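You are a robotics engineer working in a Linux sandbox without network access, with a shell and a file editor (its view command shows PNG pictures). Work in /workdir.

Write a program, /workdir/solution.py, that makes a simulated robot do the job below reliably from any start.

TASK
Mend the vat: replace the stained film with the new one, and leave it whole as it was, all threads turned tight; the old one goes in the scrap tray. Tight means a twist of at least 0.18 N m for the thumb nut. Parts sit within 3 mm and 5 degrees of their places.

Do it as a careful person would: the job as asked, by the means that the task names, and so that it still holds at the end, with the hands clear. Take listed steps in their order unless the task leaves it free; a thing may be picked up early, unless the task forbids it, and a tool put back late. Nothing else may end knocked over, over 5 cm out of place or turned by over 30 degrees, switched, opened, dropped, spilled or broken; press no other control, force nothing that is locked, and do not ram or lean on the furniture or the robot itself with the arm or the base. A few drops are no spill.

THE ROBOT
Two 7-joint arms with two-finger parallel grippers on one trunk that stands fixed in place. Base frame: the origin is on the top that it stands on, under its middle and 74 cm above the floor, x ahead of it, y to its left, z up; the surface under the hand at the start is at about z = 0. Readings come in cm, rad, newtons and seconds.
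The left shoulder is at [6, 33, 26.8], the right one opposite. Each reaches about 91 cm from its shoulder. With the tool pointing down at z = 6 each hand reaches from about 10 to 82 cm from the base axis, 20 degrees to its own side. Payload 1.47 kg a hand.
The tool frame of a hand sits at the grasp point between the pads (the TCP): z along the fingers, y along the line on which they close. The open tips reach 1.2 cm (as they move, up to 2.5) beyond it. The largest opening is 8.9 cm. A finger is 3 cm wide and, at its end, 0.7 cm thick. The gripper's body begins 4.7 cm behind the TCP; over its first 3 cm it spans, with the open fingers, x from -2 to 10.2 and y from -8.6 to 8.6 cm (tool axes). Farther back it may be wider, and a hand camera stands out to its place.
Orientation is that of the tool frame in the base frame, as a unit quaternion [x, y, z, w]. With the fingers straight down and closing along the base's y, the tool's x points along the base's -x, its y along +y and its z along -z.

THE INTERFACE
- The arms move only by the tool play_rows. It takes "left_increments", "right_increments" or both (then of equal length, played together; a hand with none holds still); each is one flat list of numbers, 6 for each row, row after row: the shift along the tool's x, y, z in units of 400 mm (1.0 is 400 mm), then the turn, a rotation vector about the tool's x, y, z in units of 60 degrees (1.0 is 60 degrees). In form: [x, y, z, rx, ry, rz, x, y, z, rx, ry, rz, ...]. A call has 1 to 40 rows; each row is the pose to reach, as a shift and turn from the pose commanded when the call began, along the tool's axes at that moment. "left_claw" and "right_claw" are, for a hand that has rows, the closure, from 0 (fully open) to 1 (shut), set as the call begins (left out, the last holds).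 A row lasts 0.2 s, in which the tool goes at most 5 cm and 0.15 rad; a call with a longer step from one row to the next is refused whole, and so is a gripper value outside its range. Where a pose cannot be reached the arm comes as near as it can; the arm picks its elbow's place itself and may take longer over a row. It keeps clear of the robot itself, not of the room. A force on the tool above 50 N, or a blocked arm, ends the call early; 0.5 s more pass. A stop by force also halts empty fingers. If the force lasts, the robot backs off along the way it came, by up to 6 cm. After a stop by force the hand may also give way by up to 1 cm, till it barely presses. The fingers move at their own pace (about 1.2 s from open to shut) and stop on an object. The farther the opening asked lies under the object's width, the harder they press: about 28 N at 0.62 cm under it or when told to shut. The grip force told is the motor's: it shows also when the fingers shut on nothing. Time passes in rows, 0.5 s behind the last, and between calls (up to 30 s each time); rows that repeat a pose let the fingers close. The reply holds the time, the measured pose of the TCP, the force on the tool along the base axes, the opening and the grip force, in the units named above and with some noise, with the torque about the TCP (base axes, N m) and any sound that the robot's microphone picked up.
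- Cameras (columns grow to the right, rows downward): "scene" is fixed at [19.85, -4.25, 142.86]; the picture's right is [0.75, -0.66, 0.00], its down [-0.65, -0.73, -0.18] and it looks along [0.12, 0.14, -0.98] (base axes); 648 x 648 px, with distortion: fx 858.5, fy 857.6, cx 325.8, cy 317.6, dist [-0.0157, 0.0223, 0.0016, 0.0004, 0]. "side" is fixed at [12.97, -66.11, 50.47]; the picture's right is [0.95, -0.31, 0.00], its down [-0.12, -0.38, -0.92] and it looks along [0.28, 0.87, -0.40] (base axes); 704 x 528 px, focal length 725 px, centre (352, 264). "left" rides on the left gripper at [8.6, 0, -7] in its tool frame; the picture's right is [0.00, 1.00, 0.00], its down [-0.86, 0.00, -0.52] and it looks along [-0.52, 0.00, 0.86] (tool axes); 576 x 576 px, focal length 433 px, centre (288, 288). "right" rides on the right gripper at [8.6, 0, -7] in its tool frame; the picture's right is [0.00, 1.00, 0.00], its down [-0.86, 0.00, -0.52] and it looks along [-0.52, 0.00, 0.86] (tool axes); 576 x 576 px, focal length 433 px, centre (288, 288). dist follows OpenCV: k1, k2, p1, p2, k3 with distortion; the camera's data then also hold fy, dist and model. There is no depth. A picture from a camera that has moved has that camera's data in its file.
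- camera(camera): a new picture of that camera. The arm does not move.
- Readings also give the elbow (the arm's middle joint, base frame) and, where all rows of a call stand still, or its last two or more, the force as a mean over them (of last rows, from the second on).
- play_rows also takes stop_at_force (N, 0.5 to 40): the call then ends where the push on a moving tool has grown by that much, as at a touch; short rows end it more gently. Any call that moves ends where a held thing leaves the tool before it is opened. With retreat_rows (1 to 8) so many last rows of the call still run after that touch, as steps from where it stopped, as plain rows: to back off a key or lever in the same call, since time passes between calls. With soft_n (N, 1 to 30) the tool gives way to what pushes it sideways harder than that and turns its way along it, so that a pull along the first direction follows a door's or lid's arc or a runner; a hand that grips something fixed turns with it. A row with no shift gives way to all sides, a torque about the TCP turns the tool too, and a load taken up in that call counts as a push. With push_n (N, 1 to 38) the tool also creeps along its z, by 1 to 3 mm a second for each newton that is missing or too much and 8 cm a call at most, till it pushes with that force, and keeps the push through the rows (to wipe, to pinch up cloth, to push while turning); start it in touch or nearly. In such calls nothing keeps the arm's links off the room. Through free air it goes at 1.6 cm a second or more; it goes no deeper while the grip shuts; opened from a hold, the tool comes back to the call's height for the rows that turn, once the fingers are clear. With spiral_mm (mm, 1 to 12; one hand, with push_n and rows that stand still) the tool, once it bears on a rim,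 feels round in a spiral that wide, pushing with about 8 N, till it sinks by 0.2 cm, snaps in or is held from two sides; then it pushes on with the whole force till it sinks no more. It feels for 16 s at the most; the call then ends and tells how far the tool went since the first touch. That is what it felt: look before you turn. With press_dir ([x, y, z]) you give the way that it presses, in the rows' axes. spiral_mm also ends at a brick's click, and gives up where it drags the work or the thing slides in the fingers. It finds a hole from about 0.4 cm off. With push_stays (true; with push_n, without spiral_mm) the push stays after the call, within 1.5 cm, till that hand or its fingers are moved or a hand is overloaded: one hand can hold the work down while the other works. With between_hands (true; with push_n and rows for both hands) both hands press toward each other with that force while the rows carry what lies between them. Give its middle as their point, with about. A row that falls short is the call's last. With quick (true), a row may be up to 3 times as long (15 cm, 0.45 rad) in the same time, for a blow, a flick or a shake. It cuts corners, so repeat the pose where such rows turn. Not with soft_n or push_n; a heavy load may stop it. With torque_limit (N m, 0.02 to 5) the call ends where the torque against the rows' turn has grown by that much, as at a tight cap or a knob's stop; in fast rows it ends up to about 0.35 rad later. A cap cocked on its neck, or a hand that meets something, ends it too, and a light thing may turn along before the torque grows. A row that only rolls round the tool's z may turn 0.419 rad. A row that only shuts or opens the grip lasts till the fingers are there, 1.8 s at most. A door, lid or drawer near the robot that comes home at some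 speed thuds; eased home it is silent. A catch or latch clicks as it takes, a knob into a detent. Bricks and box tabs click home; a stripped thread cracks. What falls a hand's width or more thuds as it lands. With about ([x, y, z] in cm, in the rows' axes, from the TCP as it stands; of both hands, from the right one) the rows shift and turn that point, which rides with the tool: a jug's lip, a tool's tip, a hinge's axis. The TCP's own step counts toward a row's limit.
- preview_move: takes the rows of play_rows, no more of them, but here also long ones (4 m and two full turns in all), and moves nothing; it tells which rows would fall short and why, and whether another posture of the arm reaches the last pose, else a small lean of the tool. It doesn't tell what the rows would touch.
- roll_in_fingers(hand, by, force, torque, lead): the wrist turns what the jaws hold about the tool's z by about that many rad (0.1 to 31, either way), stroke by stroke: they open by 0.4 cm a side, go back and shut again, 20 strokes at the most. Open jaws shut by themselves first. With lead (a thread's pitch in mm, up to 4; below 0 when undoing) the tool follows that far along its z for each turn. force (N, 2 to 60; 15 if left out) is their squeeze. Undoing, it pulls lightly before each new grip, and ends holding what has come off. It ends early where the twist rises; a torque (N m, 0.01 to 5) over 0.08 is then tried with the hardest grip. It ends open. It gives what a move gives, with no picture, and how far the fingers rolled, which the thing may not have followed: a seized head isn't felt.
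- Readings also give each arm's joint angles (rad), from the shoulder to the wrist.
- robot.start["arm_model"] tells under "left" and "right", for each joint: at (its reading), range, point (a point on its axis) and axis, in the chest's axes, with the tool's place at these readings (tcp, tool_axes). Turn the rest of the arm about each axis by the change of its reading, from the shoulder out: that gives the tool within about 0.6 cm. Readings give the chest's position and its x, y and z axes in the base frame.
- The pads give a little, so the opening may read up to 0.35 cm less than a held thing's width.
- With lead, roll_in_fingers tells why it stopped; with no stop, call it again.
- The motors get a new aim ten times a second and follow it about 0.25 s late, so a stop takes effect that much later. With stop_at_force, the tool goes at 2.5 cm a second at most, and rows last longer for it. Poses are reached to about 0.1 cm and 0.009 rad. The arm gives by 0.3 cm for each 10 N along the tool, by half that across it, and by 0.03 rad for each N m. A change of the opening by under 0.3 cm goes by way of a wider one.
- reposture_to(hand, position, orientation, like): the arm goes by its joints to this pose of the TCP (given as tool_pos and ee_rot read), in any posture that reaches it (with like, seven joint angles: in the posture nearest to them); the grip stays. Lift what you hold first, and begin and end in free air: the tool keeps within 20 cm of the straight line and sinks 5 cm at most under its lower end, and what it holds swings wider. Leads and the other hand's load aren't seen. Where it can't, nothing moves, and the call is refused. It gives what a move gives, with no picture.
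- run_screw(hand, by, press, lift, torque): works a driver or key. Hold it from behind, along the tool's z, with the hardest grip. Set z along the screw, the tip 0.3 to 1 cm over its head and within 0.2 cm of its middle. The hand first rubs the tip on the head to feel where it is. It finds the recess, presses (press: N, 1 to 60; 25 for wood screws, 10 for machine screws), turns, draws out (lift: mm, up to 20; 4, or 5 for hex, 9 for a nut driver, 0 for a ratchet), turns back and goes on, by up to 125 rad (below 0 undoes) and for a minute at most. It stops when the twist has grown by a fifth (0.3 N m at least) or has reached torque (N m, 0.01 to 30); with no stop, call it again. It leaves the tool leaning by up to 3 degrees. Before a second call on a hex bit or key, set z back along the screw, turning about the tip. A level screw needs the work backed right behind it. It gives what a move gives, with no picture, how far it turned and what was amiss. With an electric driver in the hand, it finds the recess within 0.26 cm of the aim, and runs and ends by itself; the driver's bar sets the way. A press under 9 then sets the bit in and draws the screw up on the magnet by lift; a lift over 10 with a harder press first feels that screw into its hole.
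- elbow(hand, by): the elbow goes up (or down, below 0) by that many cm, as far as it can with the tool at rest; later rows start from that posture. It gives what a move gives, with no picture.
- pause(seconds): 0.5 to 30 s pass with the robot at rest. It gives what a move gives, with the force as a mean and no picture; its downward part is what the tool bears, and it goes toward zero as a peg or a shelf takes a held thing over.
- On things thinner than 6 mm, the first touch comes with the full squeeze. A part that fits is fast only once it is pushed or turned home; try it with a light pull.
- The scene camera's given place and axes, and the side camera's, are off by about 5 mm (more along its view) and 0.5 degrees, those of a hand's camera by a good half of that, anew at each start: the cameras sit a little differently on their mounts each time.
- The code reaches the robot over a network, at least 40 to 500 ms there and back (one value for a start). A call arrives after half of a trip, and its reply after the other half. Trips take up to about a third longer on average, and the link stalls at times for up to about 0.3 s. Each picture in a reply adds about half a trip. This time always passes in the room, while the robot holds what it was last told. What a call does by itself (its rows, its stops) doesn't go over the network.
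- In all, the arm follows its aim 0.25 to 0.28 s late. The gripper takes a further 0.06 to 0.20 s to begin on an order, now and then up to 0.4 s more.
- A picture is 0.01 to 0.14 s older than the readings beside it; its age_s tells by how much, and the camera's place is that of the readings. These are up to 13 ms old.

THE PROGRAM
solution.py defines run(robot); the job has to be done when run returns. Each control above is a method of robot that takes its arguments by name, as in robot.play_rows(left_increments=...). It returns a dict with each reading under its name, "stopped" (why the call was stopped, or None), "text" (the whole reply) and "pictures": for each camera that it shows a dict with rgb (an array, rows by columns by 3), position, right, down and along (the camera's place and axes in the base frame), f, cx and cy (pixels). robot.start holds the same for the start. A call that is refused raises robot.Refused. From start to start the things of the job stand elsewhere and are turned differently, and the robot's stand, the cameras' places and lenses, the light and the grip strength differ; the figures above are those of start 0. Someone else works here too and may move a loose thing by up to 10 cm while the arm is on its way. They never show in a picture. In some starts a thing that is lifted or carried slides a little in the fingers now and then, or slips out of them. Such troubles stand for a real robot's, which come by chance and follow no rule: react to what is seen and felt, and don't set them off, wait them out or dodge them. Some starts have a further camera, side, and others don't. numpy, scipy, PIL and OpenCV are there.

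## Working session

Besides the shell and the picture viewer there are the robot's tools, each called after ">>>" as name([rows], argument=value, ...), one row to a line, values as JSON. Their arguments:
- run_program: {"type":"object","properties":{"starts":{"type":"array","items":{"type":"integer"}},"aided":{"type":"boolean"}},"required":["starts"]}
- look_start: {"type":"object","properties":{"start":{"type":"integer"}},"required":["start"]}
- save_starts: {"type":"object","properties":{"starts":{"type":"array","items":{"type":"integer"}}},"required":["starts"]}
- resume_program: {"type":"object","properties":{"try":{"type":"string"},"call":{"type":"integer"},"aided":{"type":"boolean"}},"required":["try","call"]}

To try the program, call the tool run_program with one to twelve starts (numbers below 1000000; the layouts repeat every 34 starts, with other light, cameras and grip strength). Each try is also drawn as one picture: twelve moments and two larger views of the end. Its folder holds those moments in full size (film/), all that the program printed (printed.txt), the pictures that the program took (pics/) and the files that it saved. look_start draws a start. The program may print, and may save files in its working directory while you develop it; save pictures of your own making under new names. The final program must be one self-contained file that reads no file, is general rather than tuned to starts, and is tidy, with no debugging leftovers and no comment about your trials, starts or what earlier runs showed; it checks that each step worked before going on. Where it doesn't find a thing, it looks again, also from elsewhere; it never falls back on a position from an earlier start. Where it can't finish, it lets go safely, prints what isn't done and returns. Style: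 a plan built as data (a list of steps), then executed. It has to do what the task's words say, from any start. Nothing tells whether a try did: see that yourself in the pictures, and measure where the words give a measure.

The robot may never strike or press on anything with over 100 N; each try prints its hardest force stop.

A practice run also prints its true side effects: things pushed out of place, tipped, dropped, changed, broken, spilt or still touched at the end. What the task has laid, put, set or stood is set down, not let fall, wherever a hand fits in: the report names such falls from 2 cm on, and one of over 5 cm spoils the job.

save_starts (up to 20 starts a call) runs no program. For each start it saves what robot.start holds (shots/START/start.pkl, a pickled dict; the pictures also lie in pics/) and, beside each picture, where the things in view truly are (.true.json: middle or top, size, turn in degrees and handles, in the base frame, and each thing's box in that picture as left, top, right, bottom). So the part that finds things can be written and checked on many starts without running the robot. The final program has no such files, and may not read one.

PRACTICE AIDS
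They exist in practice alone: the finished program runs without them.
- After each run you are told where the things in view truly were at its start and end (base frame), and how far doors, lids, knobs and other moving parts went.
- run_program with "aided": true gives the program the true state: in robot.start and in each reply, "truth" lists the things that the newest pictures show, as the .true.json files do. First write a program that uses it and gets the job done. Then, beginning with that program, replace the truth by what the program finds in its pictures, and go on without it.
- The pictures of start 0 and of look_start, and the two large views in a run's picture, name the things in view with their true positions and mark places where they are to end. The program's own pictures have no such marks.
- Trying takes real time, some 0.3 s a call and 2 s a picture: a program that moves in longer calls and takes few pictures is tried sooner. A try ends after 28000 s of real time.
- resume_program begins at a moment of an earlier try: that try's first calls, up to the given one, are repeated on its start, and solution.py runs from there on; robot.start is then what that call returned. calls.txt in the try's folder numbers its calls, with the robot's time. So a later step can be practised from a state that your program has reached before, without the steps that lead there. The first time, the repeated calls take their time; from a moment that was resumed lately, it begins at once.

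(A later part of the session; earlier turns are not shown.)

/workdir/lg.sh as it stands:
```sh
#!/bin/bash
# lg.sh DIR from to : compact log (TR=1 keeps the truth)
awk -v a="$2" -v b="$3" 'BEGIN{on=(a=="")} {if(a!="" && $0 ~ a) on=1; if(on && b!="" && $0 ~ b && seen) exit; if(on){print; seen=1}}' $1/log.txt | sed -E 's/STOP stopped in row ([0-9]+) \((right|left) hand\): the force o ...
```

>>> run_program(starts=[106,110,114,115,116,117,118,119,120,121,122,123])

```text
start 106: the program ran to its end; ended at 946 s after 470 calls; force stops 0; side effects: none; picture: runs/030_start106/film.png
truly, at the start (base frame, cm): vat foot middle [21.2, -10.2, 2.5], turned -113.0 degrees; new film middle [29.8, -30.2, 0.5], turned 10.0 degrees; seal frame middle [21.2, -10.2, 2.2], turned -113.0 degrees; vat wall middle [21.2, -10.2, 4.0], turned -113.0 degrees; thumb nut middle [24.7, -1.9, 5.3], turned -113.0 degrees; thumb nut middle [17.6, -18.5, 5.3], turned -113.0 degrees; stained film middle [21.2, -10.2, 1.4], turned -113.0 degrees; scrap tray top [24.6, 14.5, 0.4], turned 0.0 degrees; vat leaflet middle [53.3, -17.2, 13.3], turned -88.0 degrees; scrap tray middle [24.6, 14.5, 1.3], turned 0.0 degrees; radar scanner middle [29.4, -54.5, 0.8], turned -93.0 degrees
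truly, at the end (base frame, cm): vat foot middle [21.2, -10.3, 2.5], turned -113.0 degrees; new film middle [21.2, -10.2, 1.3], turned 67.0 degrees; seal frame middle [21.1, -10.2, 2.2], turned -113.0 degrees; vat wall middle [21.2, -10.3, 4.0], turned -113.0 degrees; thumb nut middle [24.7, -2.0, 5.3], turned -159.0 degrees; thumb nut middle [17.7, -18.6, 5.3], turned 35.0 degrees; stained film middle [24.3, 15.5, 0.9], turned -179.0 degrees; scrap tray top [24.6, 14.5, 0.4], turned 0.0 degrees; life raft middle [23.1, -55.5, 1.1], turned -92.0 degrees; towing post middle [15.6, -55.5, 1.4], turned -86.0 degrees; smoke stack middle [23.1, -62.5, 2.0], turned -81.0 degrees; radar scanner middle [29.4, -54.5, 0.8], turned -93.0 degrees; bollard middle [15.6, -62.5, 1.0], turned -102.0 degrees; crane jib middle [29.7, -62.7, 1.2], turned -92.0 degrees; anchor windlass middle [23.1, -69.5, 1.2], turned -89.0 degrees; deckhouse middle [37.1, -63.0, 1.7], turned -91.0 degrees
make room round the vat: the right hand did not arrive: it fell short
make room round the vat: the foot is not where it was
The vat is mended.

start 110: the program ran to its end; ended at 1189 s after 587 calls; force stops 0; side effects: none; picture: runs/030_start110/film.png
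truly, at the start (base frame, cm): vat foot middle [26.0, -16.6, 2.5], turned -125.0 degrees; new film middle [22.4, -42.1, 0.5], turned 10.0 degrees; seal frame middle [26.0, -16.6, 2.2], turned -125.0 degrees; vat wall middle [26.0, -16.6, 4.0], turned -125.0 degrees; thumb nut middle [31.1, -9.2, 5.3], turned -125.0 degrees; thumb nut middle [20.9, -24.0, 5.3], turned -125.0 degrees; stained film middle [26.0, -16.6, 1.4], turned -125.0 degrees; scrap tray top [24.6, 14.5, 0.4], turned 0.0 degrees; vat leaflet middle [50.4, -12.6, 13.3], turned -93.0 degrees; scrap tray middle [24.6, 14.5, 1.3], turned 0.0 degrees; radar scanner middle [29.4, -54.5, 0.8], turned -93.0 degrees; life raft middle [23.1, -55.5, 1.1], turned -92.0 degrees; deckhouse middle [37.1, -63.0, 1.7], turned -91.0 degrees; crane jib middle [29.7, -62.7, 1.2], turned -92.0 degrees
truly, at the end (base frame, cm): vat foot middle [25.9, -16.5, 2.5], turned -125.0 degrees; new film middle [25.9, -16.5, 1.3], turned 55.0 degrees; seal frame middle [25.9, -16.5, 2.2], turned -125.0 degrees; vat wall middle [25.9, -16.5, 4.0], turned -125.0 degrees; thumb nut middle [31.1, -9.2, 5.3], turned 148.0 degrees; thumb nut middle [20.8, -23.9, 5.3], turned -176.0 degrees; stained film middle [24.8, 16.0, 0.9], turned 179.0 degrees; scrap tray top [24.6, 14.5, 0.4], turned 0.0 degrees; charcoal cartridge middle [26.8, 58.0, 2.9], turned -90.0 degrees; vent cap middle [18.3, 52.0, 1.3], turned -90.0 degrees; life raft middle [23.1, -55.5, 1.1], turned -92.0 degrees; towing post middle [15.6, -55.5, 1.4], turned -86.0 degrees; smoke stack middle [23.1, -62.5, 2.0], turned -81.0 degrees; radar scanner middle [29.4, -54.5, 0.8], turned -93.0 degrees; bollard middle [15.6, -62.5, 1.0], turned -102.0 degrees; crane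 jib middle [29.7, -62.7, 1.2], turned -92.0 degrees
take off the first nut: the first nut does not come off its stud
take off the first nut: the foot has moved
take off the first nut: the fingers are not on the nut
take off the first nut: the foot has moved
take off the first nut: the fingers are not on the nut
take off the first nut: the foot has moved
lay the stained film in the scrap tray: the right hand met something on its way down
The vat is mended.

start 114: the program ran to its end; ended at 1227 s after 592 calls; force stops 0; side effects: none; picture: runs/030_start114/film.png
truly, at the start (base frame, cm): vat foot middle [23.7, -9.4, 2.5], turned -50.0 degrees; new film middle [39.5, -41.1, 0.5], turned -4.0 degrees; seal frame middle [23.7, -9.4, 2.2], turned -50.0 degrees; vat wall middle [23.7, -9.4, 4.0], turned -50.0 degrees; thumb nut middle [17.9, -2.5, 5.3], turned -50.0 degrees; thumb nut middle [29.4, -16.3, 5.3], turned -50.0 degrees; stained film middle [23.7, -9.4, 1.4], turned -50.0 degrees; scrap tray top [34.6, 14.5, 0.4], turned 0.0 degrees; scrap tray middle [34.6, 14.5, 1.3], turned 0.0 degrees; vat leaflet middle [62.5, -6.6, 13.3], turned -91.0 degrees; radar scanner middle [39.4, -54.5, 0.8], turned -93.0 degrees; life raft middle [33.1, -55.5, 1.1], turned -92.0 degrees
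truly, at the end (base frame, cm): vat foot middle [23.8, -9.2, 2.5], turned -50.0 degrees; new film middle [23.8, -9.3, 1.3], turned 130.0 degrees; seal frame middle [23.8, -9.2, 2.2], turned -50.0 degrees; vat wall middle [23.8, -9.2, 4.0], turned -50.0 degrees; thumb nut middle [18.0, -2.3, 5.3], turned 12.0 degrees; thumb nut middle [29.5, -16.1, 5.3], turned -160.0 degrees; stained film middle [34.2, 15.6, 0.9], turned 180.0 degrees; scrap tray top [34.6, 14.5, 0.4], turned 0.0 degrees; towing post middle [25.6, -55.5, 1.4], turned -86.0 degrees; life raft middle [33.1, -55.5, 1.1], turned -92.0 degrees; bollard middle [25.6, -62.5, 1.0], turned -102.0 degrees; smoke stack middle [33.1, -62.5, 2.0], turned -81.0 degrees; crane post middle [25.6, -69.5, 2.2], turned -101.0 degrees; radar scanner middle [39.4, -54.5, 0.8], turned -93.0 degrees; anchor windlass middle [33.1, -69.5, 1.2], turned -89.0 degrees; crane jib middle [39.7, -62.7, 1.2], turned -92.0 degrees
lay the stained film in the scrap tray: the tray has moved
lay the stained film in the scrap tray: the tray has moved
lay the stained film in the scrap tray: the tray has moved
put on the new film: the right hand did not arrive: stopped in row 7 (right hand): the held thing left the tool; the commanded pose is now the measured one
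screw on the second nut: the second nut sticks on the studs
screw on the second nut: the second nut sticks on the studs
The vat is mended.

start 115: the program ran to its end; ended at 897 s after 464 calls; force stops 0; side effects: none; picture: runs/030_start115/film.png
truly, at the start (base frame, cm): vat foot middle [18.2, 0.6, 2.5], turned -110.0 degrees; new film middle [20.0, -17.5, 0.5], turned -14.0 degrees; seal frame middle [18.2, 0.6, 2.2], turned -110.0 degrees; vat wall middle [18.2, 0.6, 4.0], turned -110.0 degrees; thumb nut middle [21.2, 9.1, 5.3], turned -110.0 degrees; thumb nut middle [15.1, -7.8, 5.3], turned -110.0 degrees; stained film middle [18.2, 0.6, 1.4], turned -110.0 degrees; scrap tray top [34.6, 34.5, 0.4], turned 0.0 degrees; vat leaflet middle [51.3, -3.9, 13.3], turned -94.0 degrees; scrap tray middle [34.6, 34.5, 1.3], turned 0.0 degrees
truly, at the end (base frame, cm): vat foot middle [18.2, 0.6, 2.5], turned -110.0 degrees; new film middle [18.2, 0.5, 1.3], turned -110.0 degrees; seal frame middle [18.2, 0.6, 2.2], turned -110.0 degrees; vat wall middle [18.2, 0.6, 4.0], turned -110.0 degrees; thumb nut middle [21.3, 9.0, 5.3], turned -121.0 degrees; thumb nut middle [15.1, -7.9, 5.3], turned 158.0 degrees; stained film middle [34.4, 33.4, 0.9], turned 0.0 degrees; scrap tray top [34.6, 34.5, 0.4], turned 0.0 degrees; crane post middle [25.6, -49.5, 2.2], turned -101.0 degrees; bollard middle [25.6, -42.5, 1.0], turned -102.0 degrees; anchor windlass middle [33.1, -49.5, 1.2], turned -89.0 degrees; smoke stack middle [33.1, -42.5, 2.0], turned -81.0 degrees; mast middle [39.6, -51.5, 2.6], turned -88.0 degrees; towing post middle [25.6, -35.5, 1.4], turned -86.0 degrees; tug hull middle [30.1, -74.0, 3.7], turned -90.0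 degrees; crane jib middle [39.7, -42.7, 1.2], turned -92.0 degrees
take off the seal: the right hand did not arrive: stopped in row 10 (right hand): the held thing left the tool; the commanded pose is now the measured one
The vat is mended.

start 116: the program ran to its end; ended at 850 s after 487 calls; force stops 0; side effects: none; picture: runs/030_start116/film.png
truly, at the start (base frame, cm): vat foot middle [31.1, -17.7, 2.5], turned -113.0 degrees; new film middle [25.8, -33.1, 0.5], turned -19.0 degrees; seal frame middle [31.1, -17.7, 2.2], turned -113.0 degrees; vat wall middle [31.1, -17.7, 4.0], turned -113.0 degrees; thumb nut middle [34.5, -9.4, 5.3], turned -113.0 degrees; thumb nut middle [27.6, -26.0, 5.3], turned -113.0 degrees; stained film middle [31.1, -17.7, 1.4], turned -113.0 degrees; scrap tray top [34.6, 9.5, 0.4], turned 0.0 degrees; vat leaflet middle [59.2, -24.5, 13.3], turned -99.0 degrees; scrap tray middle [34.6, 9.5, 1.3], turned 0.0 degrees; radar scanner middle [39.4, -59.5, 0.8], turned -93.0 degrees; life raft middle [33.1, -60.5, 1.1], turned -92.0 degrees; towing post middle [25.6, -60.5, 1.4], turned -86.0 degrees
truly, at the end (base frame, cm): vat foot middle [30.7, -17.5, 2.5], turned -112.0 degrees; new film middle [30.8, -17.4, 1.3], turned 68.0 degrees; seal frame middle [30.7, -17.4, 2.2], turned -112.0 degrees; vat wall middle [30.7, -17.4, 4.0], turned -112.0 degrees; thumb nut middle [34.1, -9.1, 5.3], turned 0.0 degrees; thumb nut middle [27.3, -25.8, 5.3], turned 55.0 degrees; stained film middle [34.4, 8.3, 0.9], turned -180.0 degrees; scrap tray top [34.6, 9.5, 0.4], turned 0.0 degrees; vent cap middle [28.3, 47.0, 1.3], turned -90.0 degrees; towing post middle [25.6, -60.5, 1.4], turned -86.0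 degrees; life raft middle [33.1, -60.5, 1.1], turned -92.0 degrees; bollard middle [25.6, -67.5, 1.0], turned -102.0 degrees; smoke stack middle [33.1, -67.5, 2.0], turned -81.0 degrees; radar scanner middle [39.4, -59.5, 0.8], turned -93.0 degrees; crane post middle [25.6, -74.5, 2.2], turned -101.0 degrees; crane jib middle [39.7, -67.7, 1.2], turned -92.0 degrees
take off the second nut: the foot has moved
lay the stained film in the scrap tray: the tray has moved
The vat is mended.

start 117: the program ran to its end; ended at 1067 s after 588 calls; force stops 0; side effects: none; picture: runs/030_start117/film.png
truly, at the start (base frame, cm): vat foot middle [18.3, -15.2, 2.5], turned -112.0 degrees; new film middle [23.8, -28.8, 0.5], turned 27.0 degrees; seal frame middle [18.3, -15.2, 2.2], turned -112.0 degrees; vat wall middle [18.3, -15.2, 4.0], turned -112.0 degrees; thumb nut middle [21.7, -6.8, 5.3], turned -112.0 degrees; thumb nut middle [14.9, -23.5, 5.3], turned -112.0 degrees; stained film middle [18.3, -15.2, 1.4], turned -112.0 degrees; scrap tray top [34.6, 24.5, 0.4], turned 0.0 degrees; vat leaflet middle [55.2, -11.8, 13.3], turned -86.0 degrees; radar scanner middle [39.4, -44.5, 0.8], turned -93.0 degrees; life raft middle [33.1, -45.5, 1.1], turned -92.0 degrees; scrap tray middle [34.6, 24.5, 1.3], turned 0.0 degrees; smoke stack middle [33.1, -52.5, 2.0], turned -81.0 degrees; deckhouse middle [47.1, -53.0, 1.7], turned -91.0 degrees; towing post middle [25.6, -45.5, 1.4], turned -86.0 degrees; crane jib middle [39.7, -52.7, 1.2], turned -92.0 degrees
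truly, at the end (base frame, cm): vat foot middle [18.1, -15.3, 2.5], turned -113.0 degrees; new film middle [18.1, -15.3, 1.3], turned -113.0 degrees; seal frame middle [18.1, -15.3, 2.2], turned -113.0 degrees; vat wall middle [18.1, -15.4, 4.0], turned -113.0 degrees; thumb nut middle [21.6, -7.0, 5.3], turned -34.0 degrees; thumb nut middle [14.6, -23.6, 5.3], turned 14.0 degrees; stained film middle [34.5, 23.4, 0.9], turned 0.0 degrees; scrap tray top [34.6, 24.5, 0.4], turned 0.0 degrees; crane post middle [25.6, -59.5, 2.2], turned -101.0 degrees; bollard middle [25.6, -52.5, 1.0], turned -102.0 degrees; towing post middle [25.6, -45.5, 1.4], turned -86.0 degrees; smoke stack middle [33.1, -52.5, 2.0], turned -81.0 degrees; vent cap middle [28.3, 62.0, 1.3], turned -90.0 degrees; life raft middle [33.1, -45.5, 1.1], turned -92.0 degrees; crane jib middle [39.7, -52.7, 1.2], turned -92.0 degrees; radar scanner middle [39.4, -44.5, 0.8], turned -93.0 degrees
take off the second nut: the second nut does not come off its stud
take off the second nut: the foot has moved
The vat is mended.

start 118: the program ran to its end; ended at 880 s after 444 calls; force stops 0; side effects: none; picture: runs/030_start118/film.png
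truly, at the start (base frame, cm): vat foot middle [14.4, -8.7, 2.5], turned -93.0 degrees; new film middle [25.8, -29.8, 0.5], turned -11.0 degrees; seal frame middle [14.4, -8.7, 2.2], turned -93.0 degrees; vat wall middle [14.4, -8.7, 4.0], turned -93.0 degrees; thumb nut middle [14.9, 0.2, 5.3], turned -93.0 degrees; thumb nut middle [13.8, -17.7, 5.3], turned -93.0 degrees; stained film middle [14.4, -8.7, 1.4], turned -93.0 degrees; scrap tray top [34.6, 19.5, 0.4], turned 0.0 degrees; vat leaflet middle [58.1, -16.9, 13.3], turned -102.0 degrees; scrap tray middle [34.6, 19.5, 1.3], turned 0.0 degrees; radar scanner middle [39.4, -49.5, 0.8], turned -93.0 degrees
truly, at the end (base frame, cm): vat foot middle [14.5, -8.7, 2.5], turned -93.0 degrees; new film middle [14.5, -8.8, 1.3], turned 87.0 degrees; seal frame middle [14.5, -8.7, 2.2], turned -93.0 degrees; vat wall middle [14.5, -8.8, 4.0], turned -93.0 degrees; thumb nut middle [15.0, 0.2, 5.3], turned -139.0 degrees; thumb nut middle [14.0, -17.7, 5.3], turned -70.0 degrees; stained film middle [34.6, 20.8, 0.9], turned 180.0 degrees; scrap tray top [34.6, 19.5, 0.4], turned 0.0 degrees; towing post middle [25.6, -50.5, 1.4], turned -86.0 degrees; bollard middle [25.6, -57.5, 1.0], turned -102.0 degrees; smoke stack middle [33.1, -57.5, 2.0], turned -81.0 degrees; crane post middle [25.6, -64.5, 2.2], turned -101.0 degrees; life raft middle [33.1, -50.5, 1.1], turned -92.0 degrees; anchor windlass middle [33.1, -64.5, 1.2], turned -89.0 degrees; radar scanner middle [39.4, -49.5, 0.8], turned -93.0 degrees; crane jib middle [39.7, -57.7, 1.2], turned -92.0 degrees
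The vat is mended.

start 119: the program ran to its end; ended at 739 s after 415 calls; force stops 0; side effects: none; picture: runs/030_start119/film.png
truly, at the start (base frame, cm): vat foot middle [21.6, -10.1, 2.5], turned -51.0 degrees; new film middle [39.1, -36.4, 0.5], turned -5.0 degrees; seal frame middle [21.6, -10.1, 2.2], turned -51.0 degrees; vat wall middle [21.6, -10.1, 4.0], turned -51.0 degrees; thumb nut middle [15.9, -3.1, 5.3], turned -51.0 degrees; thumb nut middle [27.3, -17.1, 5.3], turned -51.0 degrees; stained film middle [21.6, -10.1, 1.4], turned -51.0 degrees; scrap tray top [34.6, 14.5, 0.4], turned 0.0 degrees; scrap tray middle [34.6, 14.5, 1.3], turned 0.0 degrees; vat leaflet middle [62.8, -22.7, 13.3], turned -92.0 degrees
truly, at the end (base frame, cm): vat foot middle [21.9, -10.3, 2.5], turned -51.0 degrees; new film middle [21.9, -10.3, 1.3], turned 128.0 degrees; seal frame middle [21.9, -10.4, 2.2], turned -52.0 degrees; vat wall middle [21.9, -10.3, 4.0], turned -52.0 degrees; thumb nut middle [16.2, -3.3, 5.3], turned -28.0 degrees; thumb nut middle [27.5, -17.3, 5.3], turned 164.0 degrees; stained film middle [34.6, 15.5, 0.9], turned -180.0 degrees; scrap tray top [34.6, 14.5, 0.4], turned 0.0 degrees; battery pack middle [18.8, 52.0, 1.1], turned -101.0 degrees; vent cap middle [28.3, 52.0, 1.3], turned -90.0 degrees; towing post middle [25.6, -55.5, 1.4], turned -86.0 degrees; life raft middle [33.1, -55.5, 1.1], turned -92.0 degrees; bollard middle [25.6, -62.5, 1.0], turned -102.0 degrees; charcoal cartridge middle [36.8, 58.0, 2.9], turned -90.0 degrees; radar scanner middle [39.4, -54.5, 0.8], turned -93.0 degrees; filter chassis middle [26.8, 73.0, 1.1], turned -90.0 degrees
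The vat is mended.

start 120: the program ran to its end; ended at 862 s after 476 calls; force stops 0; side effects: none; picture: runs/030_start120/film.png
truly, at the start (base frame, cm): vat foot middle [21.6, -17.4, 2.5], turned -71.0 degrees; new film middle [38.9, -33.2, 0.5], turned -5.0 degrees; seal frame middle [21.6, -17.4, 2.2], turned -71.0 degrees; vat wall middle [21.6, -17.4, 4.0], turned -71.0 degrees; thumb nut middle [18.7, -8.9, 5.3], turned -71.0 degrees; thumb nut middle [24.5, -25.9, 5.3], turned -71.0 degrees; stained film middle [21.6, -17.4, 1.4], turned -71.0 degrees; scrap tray top [29.3, 11.5, 0.4], turned -23.0 degrees; vat leaflet middle [58.4, 2.8, 13.3], turned -83.0 degrees; smoke stack middle [33.1, -52.5, 2.0], turned -81.0 degrees; radar scanner middle [39.4, -44.5, 0.8], turned -93.0 degrees; life raft middle [33.1, -45.5, 1.1], turned -92.0 degrees; crane jib middle [39.7, -52.7, 1.2], turned -92.0 degrees; deckhouse middle [47.1, -53.0, 1.7], turned -91.0 degrees; towing post middle [25.6, -45.5, 1.4], turned -86.0 degrees; mast middle [39.6, -61.5, 2.6], turned -88.0 degrees
truly, at the end (base frame, cm): vat foot middle [21.3, -17.5, 2.5], turned -71.0 degrees; new film middle [21.3, -17.5, 1.3], turned -71.0 degrees; seal frame middle [21.4, -17.5, 2.2], turned -71.0 degrees; vat wall middle [21.4, -17.5, 4.0], turned -71.0 degrees; thumb nut middle [18.4, -9.0, 5.3], turned -50.0 degrees; thumb nut middle [24.3, -26.0, 5.3], turned 24.0 degrees; stained film middle [29.4, 12.6, 0.9], turned 157.0 degrees; scrap tray top [29.3, 11.5, 0.4], turned -23.0 degrees; crane post middle [25.6, -59.5, 2.2], turned -101.0 degrees; bollard middle [25.6, -52.5, 1.0], turned -102.0 degrees; towing post middle [25.6, -45.5, 1.4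], turned -86.0 degrees; smoke stack middle [33.1, -52.5, 2.0], turned -81.0 degrees; life raft middle [33.1, -45.5, 1.1], turned -92.0 degrees; crane jib middle [39.7, -52.7, 1.2], turned -92.0 degrees; radar scanner middle [39.4, -44.5, 0.8], turned -93.0 degrees; deckhouse middle [47.1, -53.0, 1.7], turned -91.0 degrees
The vat is mended.

start 121: the program ran to its end; ended at 819 s after 431 calls; force stops 0; side effects: none; picture: runs/030_start121/film.png
truly, at the start (base frame, cm): vat foot middle [30.9, -20.1, 2.5], turned -77.0 degrees; new film middle [38.3, -41.9, 0.5], turned -20.0 degrees; seal frame middle [30.9, -20.1, 2.2], turned -77.0 degrees; vat wall middle [30.9, -20.1, 4.0], turned -77.0 degrees; thumb nut middle [28.8, -11.3, 5.3], turned -77.0 degrees; thumb nut middle [32.9, -28.9, 5.3], turned -77.0 degrees; stained film middle [30.9, -20.1, 1.4], turned -77.0 degrees; scrap tray top [34.6, 14.5, 0.4], turned 0.0 degrees; vat leaflet middle [62.5, -12.9, 13.3], turned -92.0 degrees; scrap tray middle [34.6, 14.5, 1.3], turned 0.0 degrees; radar scanner middle [39.4, -54.5, 0.8], turned -93.0 degrees; life raft middle [33.1, -55.5, 1.1], turned -92.0 degrees; towing post middle [25.6, -55.5, 1.4], turned -86.0 degrees; smoke stack middle [33.1, -62.5, 2.0], turned -81.0 degrees; deckhouse middle [47.1, -63.0, 1.7], turned -91.0 degrees; crane jib middle [39.7, -62.7, 1.2], turned -92.0 degrees
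truly, at the end (base frame, cm): vat foot middle [31.1, -20.2, 2.5], turned -76.0 degrees; new film middle [31.1, -20.2, 1.3], turned 104.0 degrees; seal frame middle [31.1, -20.2, 2.2], turned -76.0 degrees; vat wall middle [31.1, -20.2, 4.0], turned -76.0 degrees; thumb nut middle [28.9, -11.5, 5.3], turned 92.0 degrees; thumb nut middle [33.2, -29.0, 5.3], turned 10.0 degrees; stained film middle [34.6, 15.6, 0.9], turned 180.0 degrees; scrap tray top [34.6, 14.5, 0.4], turned 0.0 degrees; vent cap middle [28.3, 52.0, 1.3], turned -90.0 degrees; towing post middle [25.6, -55.5, 1.4], turned -86.0 degrees; life raft middle [33.1, -55.5, 1.1], turned -92.0 degrees; bollard middle [25.6, -62.5, 1.0], turned -102.0 degrees; charcoal cartridge middle [36.8, 58.0, 2.9], turned -90.0 degrees; smoke stack middle [33.1, -62.5, 2.0], turned -81.0 degrees; radar scanner middle [39.4, -54.5, 0.8], turned -93.0 degrees; crane jib middle [39.7, -62.7, 1.2], turned -92.0 degrees
put on the new film: the right hand met something on its way down
The vat is mended.

start 122: the program ran to its end; ended at 850 s after 485 calls; force stops 0; side effects: none; picture: runs/030_start122/film.png
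truly, at the start (base frame, cm): vat foot middle [29.1, -20.1, 2.5], turned -121.0 degrees; new film middle [22.2, -41.9, 0.5], turned 7.0 degrees; seal frame middle [29.1, -20.1, 2.2], turned -121.0 degrees; vat wall middle [29.1, -20.1, 4.0], turned -121.0 degrees; thumb nut middle [33.8, -12.4, 5.3], turned -121.0 degrees; thumb nut middle [24.5, -27.8, 5.3], turned -121.0 degrees; stained film middle [29.1, -20.1, 1.4], turned -121.0 degrees; scrap tray top [34.6, 14.5, 0.4], turned 0.0 degrees; radar scanner middle [39.4, -54.5, 0.8], turned -93.0 degrees; life raft middle [33.1, -55.5, 1.1], turned -92.0 degrees; deckhouse middle [47.1, -63.0, 1.7], turned -91.0 degrees; vat leaflet middle [57.6, -22.9, 13.3], turned -99.0 degrees; smoke stack middle [33.1, -62.5, 2.0], turned -81.0 degrees; crane jib middle [39.7, -62.7, 1.2], turned -92.0 degrees; towing post middle [25.6, -55.5, 1.4], turned -86.0 degrees; scrap tray middle [34.6, 14.5, 1.3], turned 0.0 degrees
truly, at the end (base frame, cm): vat foot middle [28.8, -19.9, 2.5], turned -121.0 degrees; new film middle [28.8, -19.9, 1.3], turned 59.0 degrees; seal frame middle [28.8, -19.9, 2.2], turned -121.0 degrees; vat wall middle [28.8, -19.9, 4.0], turned -121.0 degrees; thumb nut middle [33.4, -12.2, 5.3], turned 72.0 degrees; thumb nut middle [24.2, -27.7, 5.3], turned -106.0 degrees; stained film middle [34.6, 15.7, 0.9], turned -180.0 degrees; scrap tray top [34.6, 14.5, 0.4], turned 0.0 degrees; vent cap middle [28.3, 52.0, 1.3], turned -90.0 degrees; towing post middle [25.6, -55.5, 1.4], turned -86.0 degrees; life raft middle [33.1, -55.5, 1.1], turned -92.0 degrees; bollard middle [25.6, -62.5, 1.0], turned -102.0 degrees; charcoal cartridge middle [36.8, 58.0, 2.9], turned -90.0 degrees; smoke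 stack middle [33.1, -62.5, 2.0], turned -81.0 degrees; crane post middle [25.6, -69.5, 2.2], turned -101.0 degrees; radar scanner middle [39.4, -54.5, 0.8], turned -93.0 degrees
take off the seal: the seal has left the fingers
The vat is mended.

start 123: the program ran to its end; ended at 846 s after 444 calls; force stops 0; side effects: none; picture: runs/030_start123/film.png
truly, at the start (base frame, cm): vat foot middle [33.2, 9.5, 2.5], turned -141.0 degrees; new film middle [22.7, -16.1, 0.5], turned -10.0 degrees; seal frame middle [33.2, 9.5, 2.2], turned -141.0 degrees; vat wall middle [33.2, 9.5, 4.0], turned -141.0 degrees; thumb nut middle [40.2, 15.2, 5.3], turned -141.0 degrees; thumb nut middle [26.2, 3.8, 5.3], turned -141.0 degrees; stained film middle [33.2, 9.5, 1.4], turned -141.0 degrees; scrap tray top [34.6, 34.5, 0.4], turned 0.0 degrees; vat leaflet middle [58.7, -0.7, 13.3], turned -84.0 degrees; scrap tray middle [34.6, 34.5, 1.3], turned 0.0 degrees; vent cap middle [28.3, 72.0, 1.3], turned -90.0 degrees; charcoal cartridge middle [36.8, 78.0, 2.9], turned -90.0 degrees; radar scanner middle [39.4, -34.5, 0.8], turned -93.0 degrees
truly, at the end (base frame, cm): vat foot middle [33.1, 9.3, 2.5], turned -141.0 degrees; new film middle [33.1, 9.3, 1.3], turned 39.0 degrees; seal frame middle [33.1, 9.3, 2.2], turned -141.0 degrees; vat wall middle [33.1, 9.3, 4.0], turned -141.0 degrees; thumb nut middle [40.1, 14.9, 5.3], turned 137.0 degrees; thumb nut middle [26.1, 3.7, 5.3], turned -55.0 degrees; stained film middle [34.3, 35.7, 0.9], turned -180.0 degrees; scrap tray top [34.6, 34.5, 0.4], turned 0.0 degrees; crane post middle [25.6, -49.5, 2.2], turned -101.0 degrees; bollard middle [25.6, -42.5, 1.0], turned -102.0 degrees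; anchor windlass middle [33.1, -49.5, 1.2], turned -89.0 degrees; smoke stack middle [33.1, -42.5, 2.0], turned -81.0 degrees; mast middle [39.6, -51.5, 2.6], turned -88.0 degrees; towing post middle [25.6, -35.5, 1.4], turned -86.0 degrees; tug hull middle [30.1, -74.0, 3.7], turned -90.0 degrees; crane jib middle [39.7, -42.7, 1.2], turned -92.0 degrees
screw on the second nut: the second nut has moved
The vat is mended.
```

```bash
cd /workdir && ./lg.sh runs/030_start110 "STEP take off the first nut" "STEP take off the second" | head -70
```

```text
STEP take off the first nut
booked {wall <28.00 32.00 0.00 y0.0 t0.0>,seal <46.00 30.00 0.00 y90.0 t0.0>,first nut <32.00 -1.00 0.00 y0.0 t0.0>,second nut <34.00 -26.00 0.00 y0.0 t0.0>}
sweep first nut 17.24 right [-2.9,2.9]
105.4 r play7 claw=0.55 p [21.0,-1.71,17.09] psi 64.11 tilt 0.0 F [0.2,-0.8,-0.4] T [0.01,0.0,-0.02] op 3.95/0 J [1.0,0.1,0.1,-0.0]
[pic 12 right]
sight foot <22.97 -10.40 -0.00 y100.5 t0.0> m0.89 n1090 c0.92
107.7 r play2  p [21.36,-1.67,14.4] psi 64.17 tilt 0.0 F [-0.3,-0.2,-0.2] T [0.01,0.03,0.0] op 3.95/0 J [1.0,0.1,0.0,-0.0]
112.5 r play20 force=4.0 p [21.2,-1.46,8.58] psi 63.76 tilt 0.1 F [0.1,-0.2,0.2] T [0.02,0.0,-0.03] op 3.95/0 J [1.0,0.1,0.0,-0.0]
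113.7 r play2  p [21.35,-1.5,8.49] psi 63.91 tilt 0.3 F [-0.5,0.6,0.0] T [0.01,0.02,-0.01] op 3.95/0 J [1.0,0.1,0.0,-0.0]
114.9 r play2  p [21.44,-1.51,8.33] psi 63.91 tilt 0.1 F [-0.5,-0.2,0.3] T [-0.01,0.0,0.03] op 3.95/0 J [1.0,0.1,0.0,-0.0]
116.1 r play2  p [21.35,-1.61,8.35] psi 63.91 tilt 0.3 F [0.7,-0.3,-0.2] T [-0.02,-0.02,-0.01] op 3.95/0 J [1.0,0.1,0.0,-0.0]
119.4 r play11 claw=0.55 p [21.34,-1.54,8.32] psi -102.34 tilt 0.1 F [0.4,0.6,0.0] T [-0.01,0.0,-0.03] op 3.95/0 J [0.7,0.4,0.1,2.8]
124.5 r play17 claw=0.81 p [21.39,-1.54,8.39] psi -133.99 tilt 0.1 F [3.1,-0.8,3.0] T [-0.01,0.07,-0.06] op 2.67/24 J [1.2,-0.1,-0.0,-2.8]
129.6 r play17 claw=0.55 p [21.41,-1.53,8.34] psi -102.02 tilt 0.0 F [0.3,0.6,0.4] T [-0.02,0.03,-0.01] op 3.96/0 J [0.7,0.4,0.1,2.8]
134.6 r play17 claw=0.81 p [21.3,-1.56,8.44] psi -134.20 tilt 0.1 F [2.7,-0.1,0.5] T [0.22,0.08,-0.03] op 2.64/24 J [1.2,-0.1,-0.0,-2.8]
139.5 r play17 claw=0.55 p [21.3,-1.64,8.42] psi -101.61 tilt 0.2 F [0.4,-0.1,0.4] T [0.02,-0.03,0.01] op 4.01/0 J [0.7,0.4,0.1,2.8]
144.6 r play17 claw=0.81 p [21.25,-1.6,8.51] psi -134.10 tilt 0.0 F [0.9,-3.1,0.4] T [0.02,0.02,-0.06] op 2.66/24 J [1.2,-0.1,-0.0,-2.8]
149.4 r play17 claw=0.55 p [21.4,-1.55,8.53] psi -101.28 tilt 0.1 F [0.1,-1.9,0.5] T [0.0,0.0,0.0] op 3.95/0 J [0.7,0.4,0.1,2.8]
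154.6 r play17 claw=0.81 p [21.33,-1.57,8.57] psi -133.84 tilt 0.0 F [-0.5,0.3,-0.2] T [0.02,-0.02,-0.05] op 2.68/25 J [1.2,-0.1,-0.0,-2.8]
159.5 r play17 claw=0.55 p [21.34,-1.56,8.6] psi -101.45 tilt 0.0 F [0.1,-0.6,-0.8] T [0.0,-0.01,0.04] op 4.04/0 J [0.7,0.4,0.1,2.8]
164.6 r play17 claw=0.81 p [21.24,-1.54,8.68] psi -134.10 tilt 0.0 F [0.4,-1.4,2.4] T [-0.04,0.0,-0.06] op 2.67/25 J [1.1,-0.0,-0.0,-2.8]
169.6 r play17 claw=0.55 p [21.19,-1.61,8.67] psi -101.93 tilt 0.2 F [0.0,0.2,0.3] T [-0.01,0.02,-0.04] op 3.93/0 J [0.7,0.4,0.1,2.8]
174.5 r play17 claw=0.81 p [21.33,-1.56,8.77] psi -133.99 tilt 0.1 F [2.8,-3.0,0.1] T [-0.02,-0.03,-0.04] op 2.70/25 J [1.2,-0.1,-0.0,-2.8]
179.4 r play17 claw=0.55 p [21.31,-1.53,8.73] psi -101.28 tilt 0.1 F [-0.3,-0.5,0.9] T [0.01,-0.03,0.02] op 4.03/0 J [0.7,0.4,0.1,2.8]
184.5 r play17 claw=0.81 p [21.28,-1.5,8.81] psi -133.84 tilt 0.6 F [-3.4,-1.4,1.6] T [-0.05,0.1,-0.02] op 2.65/25 J [1.3,-0.1,-0.0,-2.8]
189.5 r play17 claw=0.55 p [21.33,-1.48,8.93] psi -101.28 tilt 0.1 F [0.7,0.4,1.4] T [-0.02,0.0,0.02] op 4.03/0 J [0.7,0.4,0.1,2.8]
192.2 r play5 claw=0.81 p [21.29,-1.47,8.92] psi -73.17 tilt 0.3 F [-3.4,1.2,0.7] T [0.03,0.14,0.04] op 2.70/24 J [0.8,0.4,0.1,2.3]
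194.3 r play5 force=3.0 p [21.3,-1.57,9.33] psi -73.33 tilt 0.1 F [-1.3,1.0,-0.7] T [0.01,0.01,0.0] op 2.70/24 J [0.8,0.4,0.1,2.3] TOUCH r5
195.5 r play2  p [21.26,-1.52,8.92] psi -73.17 tilt 0.5 F [-2.8,-0.7,1.2] T [0.01,0.01,-0.03] op 2.70/25 J [0.8,0.4,0.1,2.3]
199.4 r play14 claw=0.81 p [21.24,-1.61,8.96] psi 178.17 tilt 0.7 F [-1.5,-4.1,4.7] T [-0.08,0.01,-0.35] op 2.69/24 J [1.1,0.0,0.0,-2.0]
201.0 r play5 force=3.0 p [21.24,-1.61,8.96] psi 178.05 tilt 0.9 F [-3.3,-2.4,2.3] T [0.04,-0.02,-0.2] op 2.69/24 J [1.1,0.0,0.0,-2.0] TOUCH r4
202.2 r play2  p [21.23,-1.61,8.96] psi 178.28 tilt 0.7 F [-2.3,-5.0,3.2] T [-0.13,0.08,-0.3] op 2.69/24 J [1.1,0.0,0.0,-2.0]
207.2 r play15 claw=0.55 p [21.31,-1.39,9.01] psi -101.77 tilt 0.3 F [-0.5,-0.1,0.3] T [-0.01,0.0,0.0] op 4.06/0 J [0.6,0.6,0.1,2.8]
211.7 r play14 claw=0.81 p [21.18,-1.49,9.11] psi 150.20 tilt 0.4 F [-1.2,0.6,0.3] T [0.03,-0.04,-0.29] op 2.64/21 J [1.0,0.1,0.0,-1.5]
213.0 r play5 force=3.0 p [21.18,-1.49,9.11] psi 150.20 tilt 0.3 F [-2.7,-0.1,1.4] T [0.01,-0.01,-0.06] op 2.64/27 J [1.0,0.1,0.0,-1.5] TOUCH r3
214.2 r play2  p [21.18,-1.49,9.11] psi 150.20 tilt 0.3 F [-4.2,-2.3,4.2] T [0.03,0.05,-0.07] op 2.64/27 J [1.0,0.1,0.0,-1.5]
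218.9 r play14 claw=0.55 p [21.32,-1.49,9.09] psi -101.77 tilt 0.5 F [-0.4,0.3,0.1] T [-0.05,-0.03,-0.02] op 4.03/0 J [0.6,0.6,0.1,2.8]
223.4 r play14 claw=0.81 p [21.1,-1.56,9.22] psi 150.45 tilt 0.5 F [-6.1,-3.0,3.6] T [-0.03,0.08,-0.35] op 2.62/22 J [1.0,0.2,0.0,-1.5]
224.9 r play5 force=3.0 p [21.18,-1.47,9.2] psi 150.68 tilt 0.5 F [-0.9,0.3,0.3] T [-0.02,0.03,-0.01] op 2.62/22 J [1.0,0.1,0.0,-1.5] TOUCH r3
226.1 r play2  p [21.19,-1.47,9.2] psi 150.68 tilt 0.5 F [-3.3,-0.2,0.8] T [-0.05,0.08,-0.06] op 2.62/22 J [1.0,0.1,0.0,-1.5]
230.4 r play14 claw=0.55 p [21.19,-1.51,9.21] psi -102.18 tilt 0.3 F [-0.2,-0.7,0.2] T [-0.02,-0.01,-0.01] op 4.02/0 J [0.6,0.6,0.2,2.8]
235.0 r play14 claw=0.81 p [21.14,-1.6,9.3] psi 150.09 tilt 0.7 F [-4.7,-2.4,3.1] T [0.02,0.06,-0.46] op 2.67/27 J [1.0,0.1,0.0,-1.5]
236.3 r play5 force=3.0 p [21.14,-1.6,9.3] psi 150.09 tilt 0.6 F [-2.5,-0.8,2.3] T [0.02,0.02,-0.18] op 2.67/27 J [1.0,0.1,0.0,-1.5] TOUCH r3
237.6 r play2  p [21.14,-1.6,9.3] psi 150.09 tilt 0.6 F [-2.6,-4.3,2.3] T [0.04,0.01,-0.32] op 2.67/28 J [1.0,0.1,0.0,-1.5]
242.2 r play14 claw=0.55 p [21.19,-1.65,9.26] psi -101.77 tilt 0.5 F [0.4,0.0,-0.2] T [-0.02,-0.02,-0.04] op 3.98/0 J [0.6,0.6,0.2,2.8]
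246.7 r play14 claw=0.81 p [21.16,-1.59,9.44] psi 149.87 tilt 0.7 F [-3.2,-1.0,-1.0] T [-0.01,0.02,-0.49] op 2.60/22 J [1.0,0.1,0.0,-1.5]
248.3 r play5 force=3.0 p [21.17,-1.58,9.44] psi 150.20 tilt 0.7 F [-3.7,-1.6,0.8] T [0.09,0.0,-0.25] op 2.60/27 J [1.0,0.1,0.0,-1.5] TOUCH r4
249.5 r play2  p [21.18,-1.57,9.44] psi 150.20 tilt 0.8 F [-5.5,-3.5,3.8] T [0.08,0.0,-0.29] op 2.60/27 J [1.0,0.1,0.0,-1.5]
254.2 r play14 claw=0.55 p [21.24,-1.6,9.37] psi -102.18 tilt 0.4 F [-0.5,0.1,-0.2] T [0.0,-0.01,-0.01] op 3.99/0 J [0.6,0.5,0.1,2.8]
258.7 r play14 claw=0.81 p [21.14,-1.56,9.52] psi 150.67 tilt 0.8 F [-2.4,-1.0,1.5] T [0.06,0.02,-0.38] op 2.61/23 J [1.0,0.1,0.0,-1.5]
TROUBLE the first nut does not come off its stud
260.6 r play1 claw=0.56 p [21.14,-1.56,9.52] psi 150.67 tilt 0.8 F [-0.4,-0.1,0.4] T [-0.05,-0.03,-0.03] op 3.86/0 J [1.0,0.1,0.0,-1.5]
262.4 r play5 force=15.0 p [21.17,-1.45,11.91] psi 150.67 tilt 0.8 F [0.0,-0.4,1.0] T [-0.03,0.02,0.01] op 3.86/0 J [1.0,0.1,0.0,-1.5]
sweep first nut 17.24 right [-2.9,2.9]
266.4 r play14 claw=0.55 p [21.27,-1.64,17.36] psi 64.11 tilt 0.1 F [0.3,0.6,0.3] T [0.02,0.0,0.01] op 3.99/0 J [0.8,0.3,0.1,-0.1]
[pic 13 right]
sight foot <23.10 -10.39 -0.00 y102.1 t0.0> m0.19 n1100 c0.64
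search <26.46 -8.90 -0.00 y125.6 t0.0> m0.81 n1263 c0.88
TROUBLE the foot has moved
269.7 r play1 claw=0.41 p [21.27,-1.64,17.35] psi 64.17 tilt 0.1 F [0.0,-0.3,0.5] T [-0.01,-0.02,0.0] op 5.27/0 J [0.8,0.3,0.1,-0.1]
270.7 r play1 force=15.0 p [21.27,-1.64,17.35] psi 64.17 tilt 0.1 F [-1.0,-0.2,-0.2] T [-0.01,0.0,0.02] op 5.27/0 J [0.8,0.3,0.1,-0.1]
273.0 r play6 claw=0.0 p [28.95,-6.19,25.5] psi 49.55 tilt 14.5 F [0.4,0.5,0.0] T [0.0,-0.01,-0.01] op 8.85/0 J [0.7,0.2,0.1,-0.1]
[pic 14 right]
sight foot <26.47 -8.88 -0.00 y125.7 t0.0> m0.84 n1377 c0.93
sweep first nut 17.24 right [-2.9,2.9]
276.3 r play6 claw=0.55 p [21.47,-1.47,17.41] psi 64.17 tilt 0.3 F [-0.3,-0.4,0.6] T [-0.02,0.0,0.0] op 3.96/0 J [0.8,0.3,0.1,-0.1]
[pic 15 right]
sight foot <26.44 -8.91 -0.00 y125.6 t0.0> m0.79 n1269 c0.88
search <26.43 -8.89 -0.00 y125.6 t0.0> m0.78 n1269 c0.88
284.1 r play2  p [21.23,-1.91,14.25] psi 64.17 tilt 0.3 F [-0.6,0.8,0.3] T [0.0,0.0,-0.01] op 3.96/0 J [0.8,0.3,0.1,-0.1]
```

```bash
cd /workdir && ./lg.sh runs/030_start110 "STEP take off the first nut" "STEP take off the second" | sed -n '71,160p' | sed -E 's/ J \[.*\]//; s/ psi [-0-9.]+//' | cut -c1-130 | grep -v "claw=0.55\|^sweep\|pic\|search"
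```

```text
288.7 r play19 force=4.0 p [20.93,-1.18,8.71] tilt 0.3 F [-0.7,-0.5,0.7] T [0.05,0.01,0.03] op 3.96/0
289.9 r play2  p [21.24,-1.54,8.26] tilt 0.3 F [0.3,0.7,-0.1] T [0.06,-0.01,0.0] op 3.96/0
298.3 r play17 claw=0.81 p [21.31,-1.83,8.28] tilt 0.5 F [-0.6,-7.5,3.7] T [-0.13,-0.11,-0.13] op 1.95/7
TROUBLE the fingers are not on the nut
300.1 r play1 claw=0.63 p [21.31,-1.85,8.27] tilt 0.3 F [0.2,-0.3,-1.0] T [-0.01,0.0,-0.01] op 3.20/0
302.6 r play8 force=15.0 p [21.26,-1.63,12.09] tilt 0.2 F [0.0,0.6,0.5] T [0.01,0.01,0.01] op 3.20/0
sight foot <26.68 -8.70 -0.00 y126.4 t0.0> m0.28 n1232 c0.47
TROUBLE the foot has moved
316.3 r play1 claw=0.4 p [21.12,-1.52,17.29] tilt 0.3 F [0.4,-0.3,0.0] T [-0.03,-0.03,-0.01] op 5.29/0
317.4 r play1 force=15.0 p [21.12,-1.52,17.29] tilt 0.3 F [0.5,0.0,-0.1] T [0.01,0.01,0.01] op 5.29/0
319.8 r play6 claw=0.0 p [31.02,-4.72,25.51] tilt 14.6 F [0.0,1.2,0.2] T [0.0,-0.01,-0.01] op 8.90/0
sight foot <28.38 -7.44 -0.00 y126.3 t0.0> m0.84 n1383 c0.93
booked {wall <16.00 -15.00 0.00 y130.0 t0.0>,seal <28.00 32.00 0.00 y0.0 t0.0>,first nut <36.00 0.00 0.00 y0.0 t0.0>,second nut <3
sight foot <28.36 -7.44 -0.00 y126.2 t0.0> m0.80 n1224 c0.89
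329.2 r play2  p [23.16,-0.08,14.36] tilt 0.1 F [-0.6,-0.9,0.0] T [0.01,0.0,0.0] op 3.95/0
334.0 r play20 force=4.0 p [22.76,-0.19,8.46] tilt 0.1 F [-0.2,-0.2,-0.7] T [0.0,0.0,-0.01] op 3.95/0
335.2 r play2  p [23.1,-0.36,8.29] tilt 0.1 F [0.0,-0.6,0.2] T [0.03,0.01,-0.06] op 3.95/0
336.5 r play2  p [23.11,-0.07,8.47] tilt 0.4 F [-0.8,0.3,0.6] T [0.0,0.0,0.03] op 3.95/0
337.7 r play2  p [23.01,-0.24,8.32] tilt 0.2 F [0.2,0.2,0.5] T [-0.01,0.0,-0.04] op 3.95/0
338.9 r play2  p [23.05,-0.21,8.25] tilt 0.1 F [-0.1,-0.5,-0.1] T [-0.01,-0.04,0.0] op 3.95/0
347.5 r play17 claw=0.81 p [22.96,-0.2,8.36] tilt 0.4 F [0.2,0.3,-0.9] T [-0.02,0.02,0.01] op 1.73/0 STOP stopped in row 17 (right
TROUBLE the fingers are not on the nut
348.9 r play1 claw=0.66 p [22.91,-0.3,8.3] tilt 0.5 F [-0.2,-0.2,0.8] T [0.01,0.01,0.02] op 2.99/0
351.3 r play8 force=15.0 p [22.91,-0.31,12.07] tilt 0.4 F [-0.2,0.0,0.7] T [0.02,0.01,0.03] op 2.99/0
sight foot <28.47 -7.70 -0.00 y127.1 t0.0> m0.17 n1210 c0.37
TROUBLE the foot has moved
362.6 r play1 claw=0.4 p [23.16,-0.17,17.25] tilt 0.3 F [0.0,0.0,-0.6] T [0.0,-0.01,0.0] op 5.33/0
363.6 r play1 force=15.0 p [23.16,-0.17,17.26] tilt 0.3 F [0.5,-0.3,-1.2] T [0.0,0.04,-0.02] op 5.33/0
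366.2 r play7 claw=0.0 p [33.93,-3.59,25.9] tilt 14.3 F [-0.1,0.4,-0.1] T [0.01,-0.01,-0.03] op 8.89/0
sight foot <31.32 -6.52 -0.00 y127.2 t0.0> m0.85 n1382 c0.93
booked {wall <18.00 -13.00 0.00 y120.0 t0.0>,seal <28.00 32.00 0.00 y0.0 t0.0>,first nut <34.00 -26.00 0.00 y0.0 t0.0>,second nut 
sight foot <31.30 -6.57 -0.00 y127.1 t0.0> m0.77 n1153 c0.93
376.2 r play2  p [25.9,0.49,14.51] tilt 0.2 F [0.3,0.1,0.7] T [-0.03,0.01,0.0] op 4.00/0
381.2 r play20 force=4.0 p [25.67,0.44,8.47] tilt 0.2 F [0.2,0.8,0.7] T [-0.02,0.0,-0.03] op 4.00/0
382.4 r play2  p [25.86,0.66,8.3] tilt 0.3 F [0.0,-0.3,0.0] T [0.03,-0.01,0.0] op 4.00/0
386.4 r play11 claw=0.81 p [25.9,0.59,8.42] tilt 0.1 F [-0.1,-0.3,0.4] T [0.01,0.04,0.0] op 2.68/23
396.9 r play18 claw=0.81 p [25.92,0.61,8.35] tilt 0.3 F [0.1,0.1,-0.1] T [-0.03,0.01,-0.03] op 2.68/27
407.5 r play18 claw=0.81 p [25.83,0.5,8.53] tilt 0.1 F [-1.9,0.4,0.5] T [0.06,0.02,0.0] op 2.63/22
418.1 r play18 claw=0.81 p [25.83,0.58,8.61] tilt 0.4 F [1.2,-3.2,0.2] T [-0.08,-0.04,-0.02] op 2.67/27
428.5 r play18 claw=0.81 p [25.88,0.59,8.77] tilt 0.4 F [0.2,0.5,-0.1] T [-0.03,0.01,-0.01] op 2.67/22
438.9 r play18 claw=0.81 p [25.86,0.59,8.77] tilt 0.3 F [-3.0,-1.7,-0.1] T [-0.05,0.09,0.0] op 2.69/23
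449.2 r play18 claw=0.81 p [25.9,0.58,8.9] tilt 0.3 F [-0.4,-0.5,-0.4] T [-0.02,0.07,0.0] op 2.67/25
457.8 r play10 claw=0.81 p [25.89,0.59,8.85] tilt 0.1 F [-0.4,0.0,0.2] T [-0.04,-0.02,0.0] op 2.68/25
459.7 r play5 force=3.0 p [25.93,0.62,9.27] tilt 0.3 F [-1.7,-0.3,0.8] T [-0.01,0.09,-0.04] op 2.68/25
461.3 r play4 force=9.0 p [25.95,0.62,11.36] tilt 0.1 F [1.3,0.8,-0.3] T [0.02,0.01,0.0] op 2.68/24
held first nut <25.99 0.64 6.68 y52.7 t0.1> m0.86 n140 c0.85 (0.03 0.01 -0.04 | 0.04 -0.01 -0.00)
sight foot <31.34 -6.61 -0.00 y127.2 t0.0> m0.87 n736 c0.98
465.6 r play11  p [33.91,-26.2,8.62] tilt 0.3 F [-0.4,-0.6,-0.2] T [0.03,0.01,0.0] op 2.68/25
held first nut <33.93 -26.23 3.94 y22.5 t0.6> m0.81 n140 c0.84 (-0.02 -0.01 -0.00 | -0.00 -0.39 0.00)
469.3 r play11 force=4.0 p [33.78,-25.79,5.63] tilt 0.5 F [-0.1,-0.1,-0.4] T [0.02,0.0,0.01] op 2.68/25
472.4 r play15 force=2.0 p [33.88,-26.0,4.62] tilt 0.5 F [-0.1,0.1,-0.2] T [0.0,0.02,0.03] op 2.68/25 TOUCH r12
475.5 r play4  p [33.99,-25.97,13.57] tilt 0.6 F [0.3,-0.2,0.7] T [0.01,0.01,-0.02] op 3.98/0
sight first nut <34.09 -25.89 0.00 y22.5 t0.0> m0.82 n120 c0.87
```

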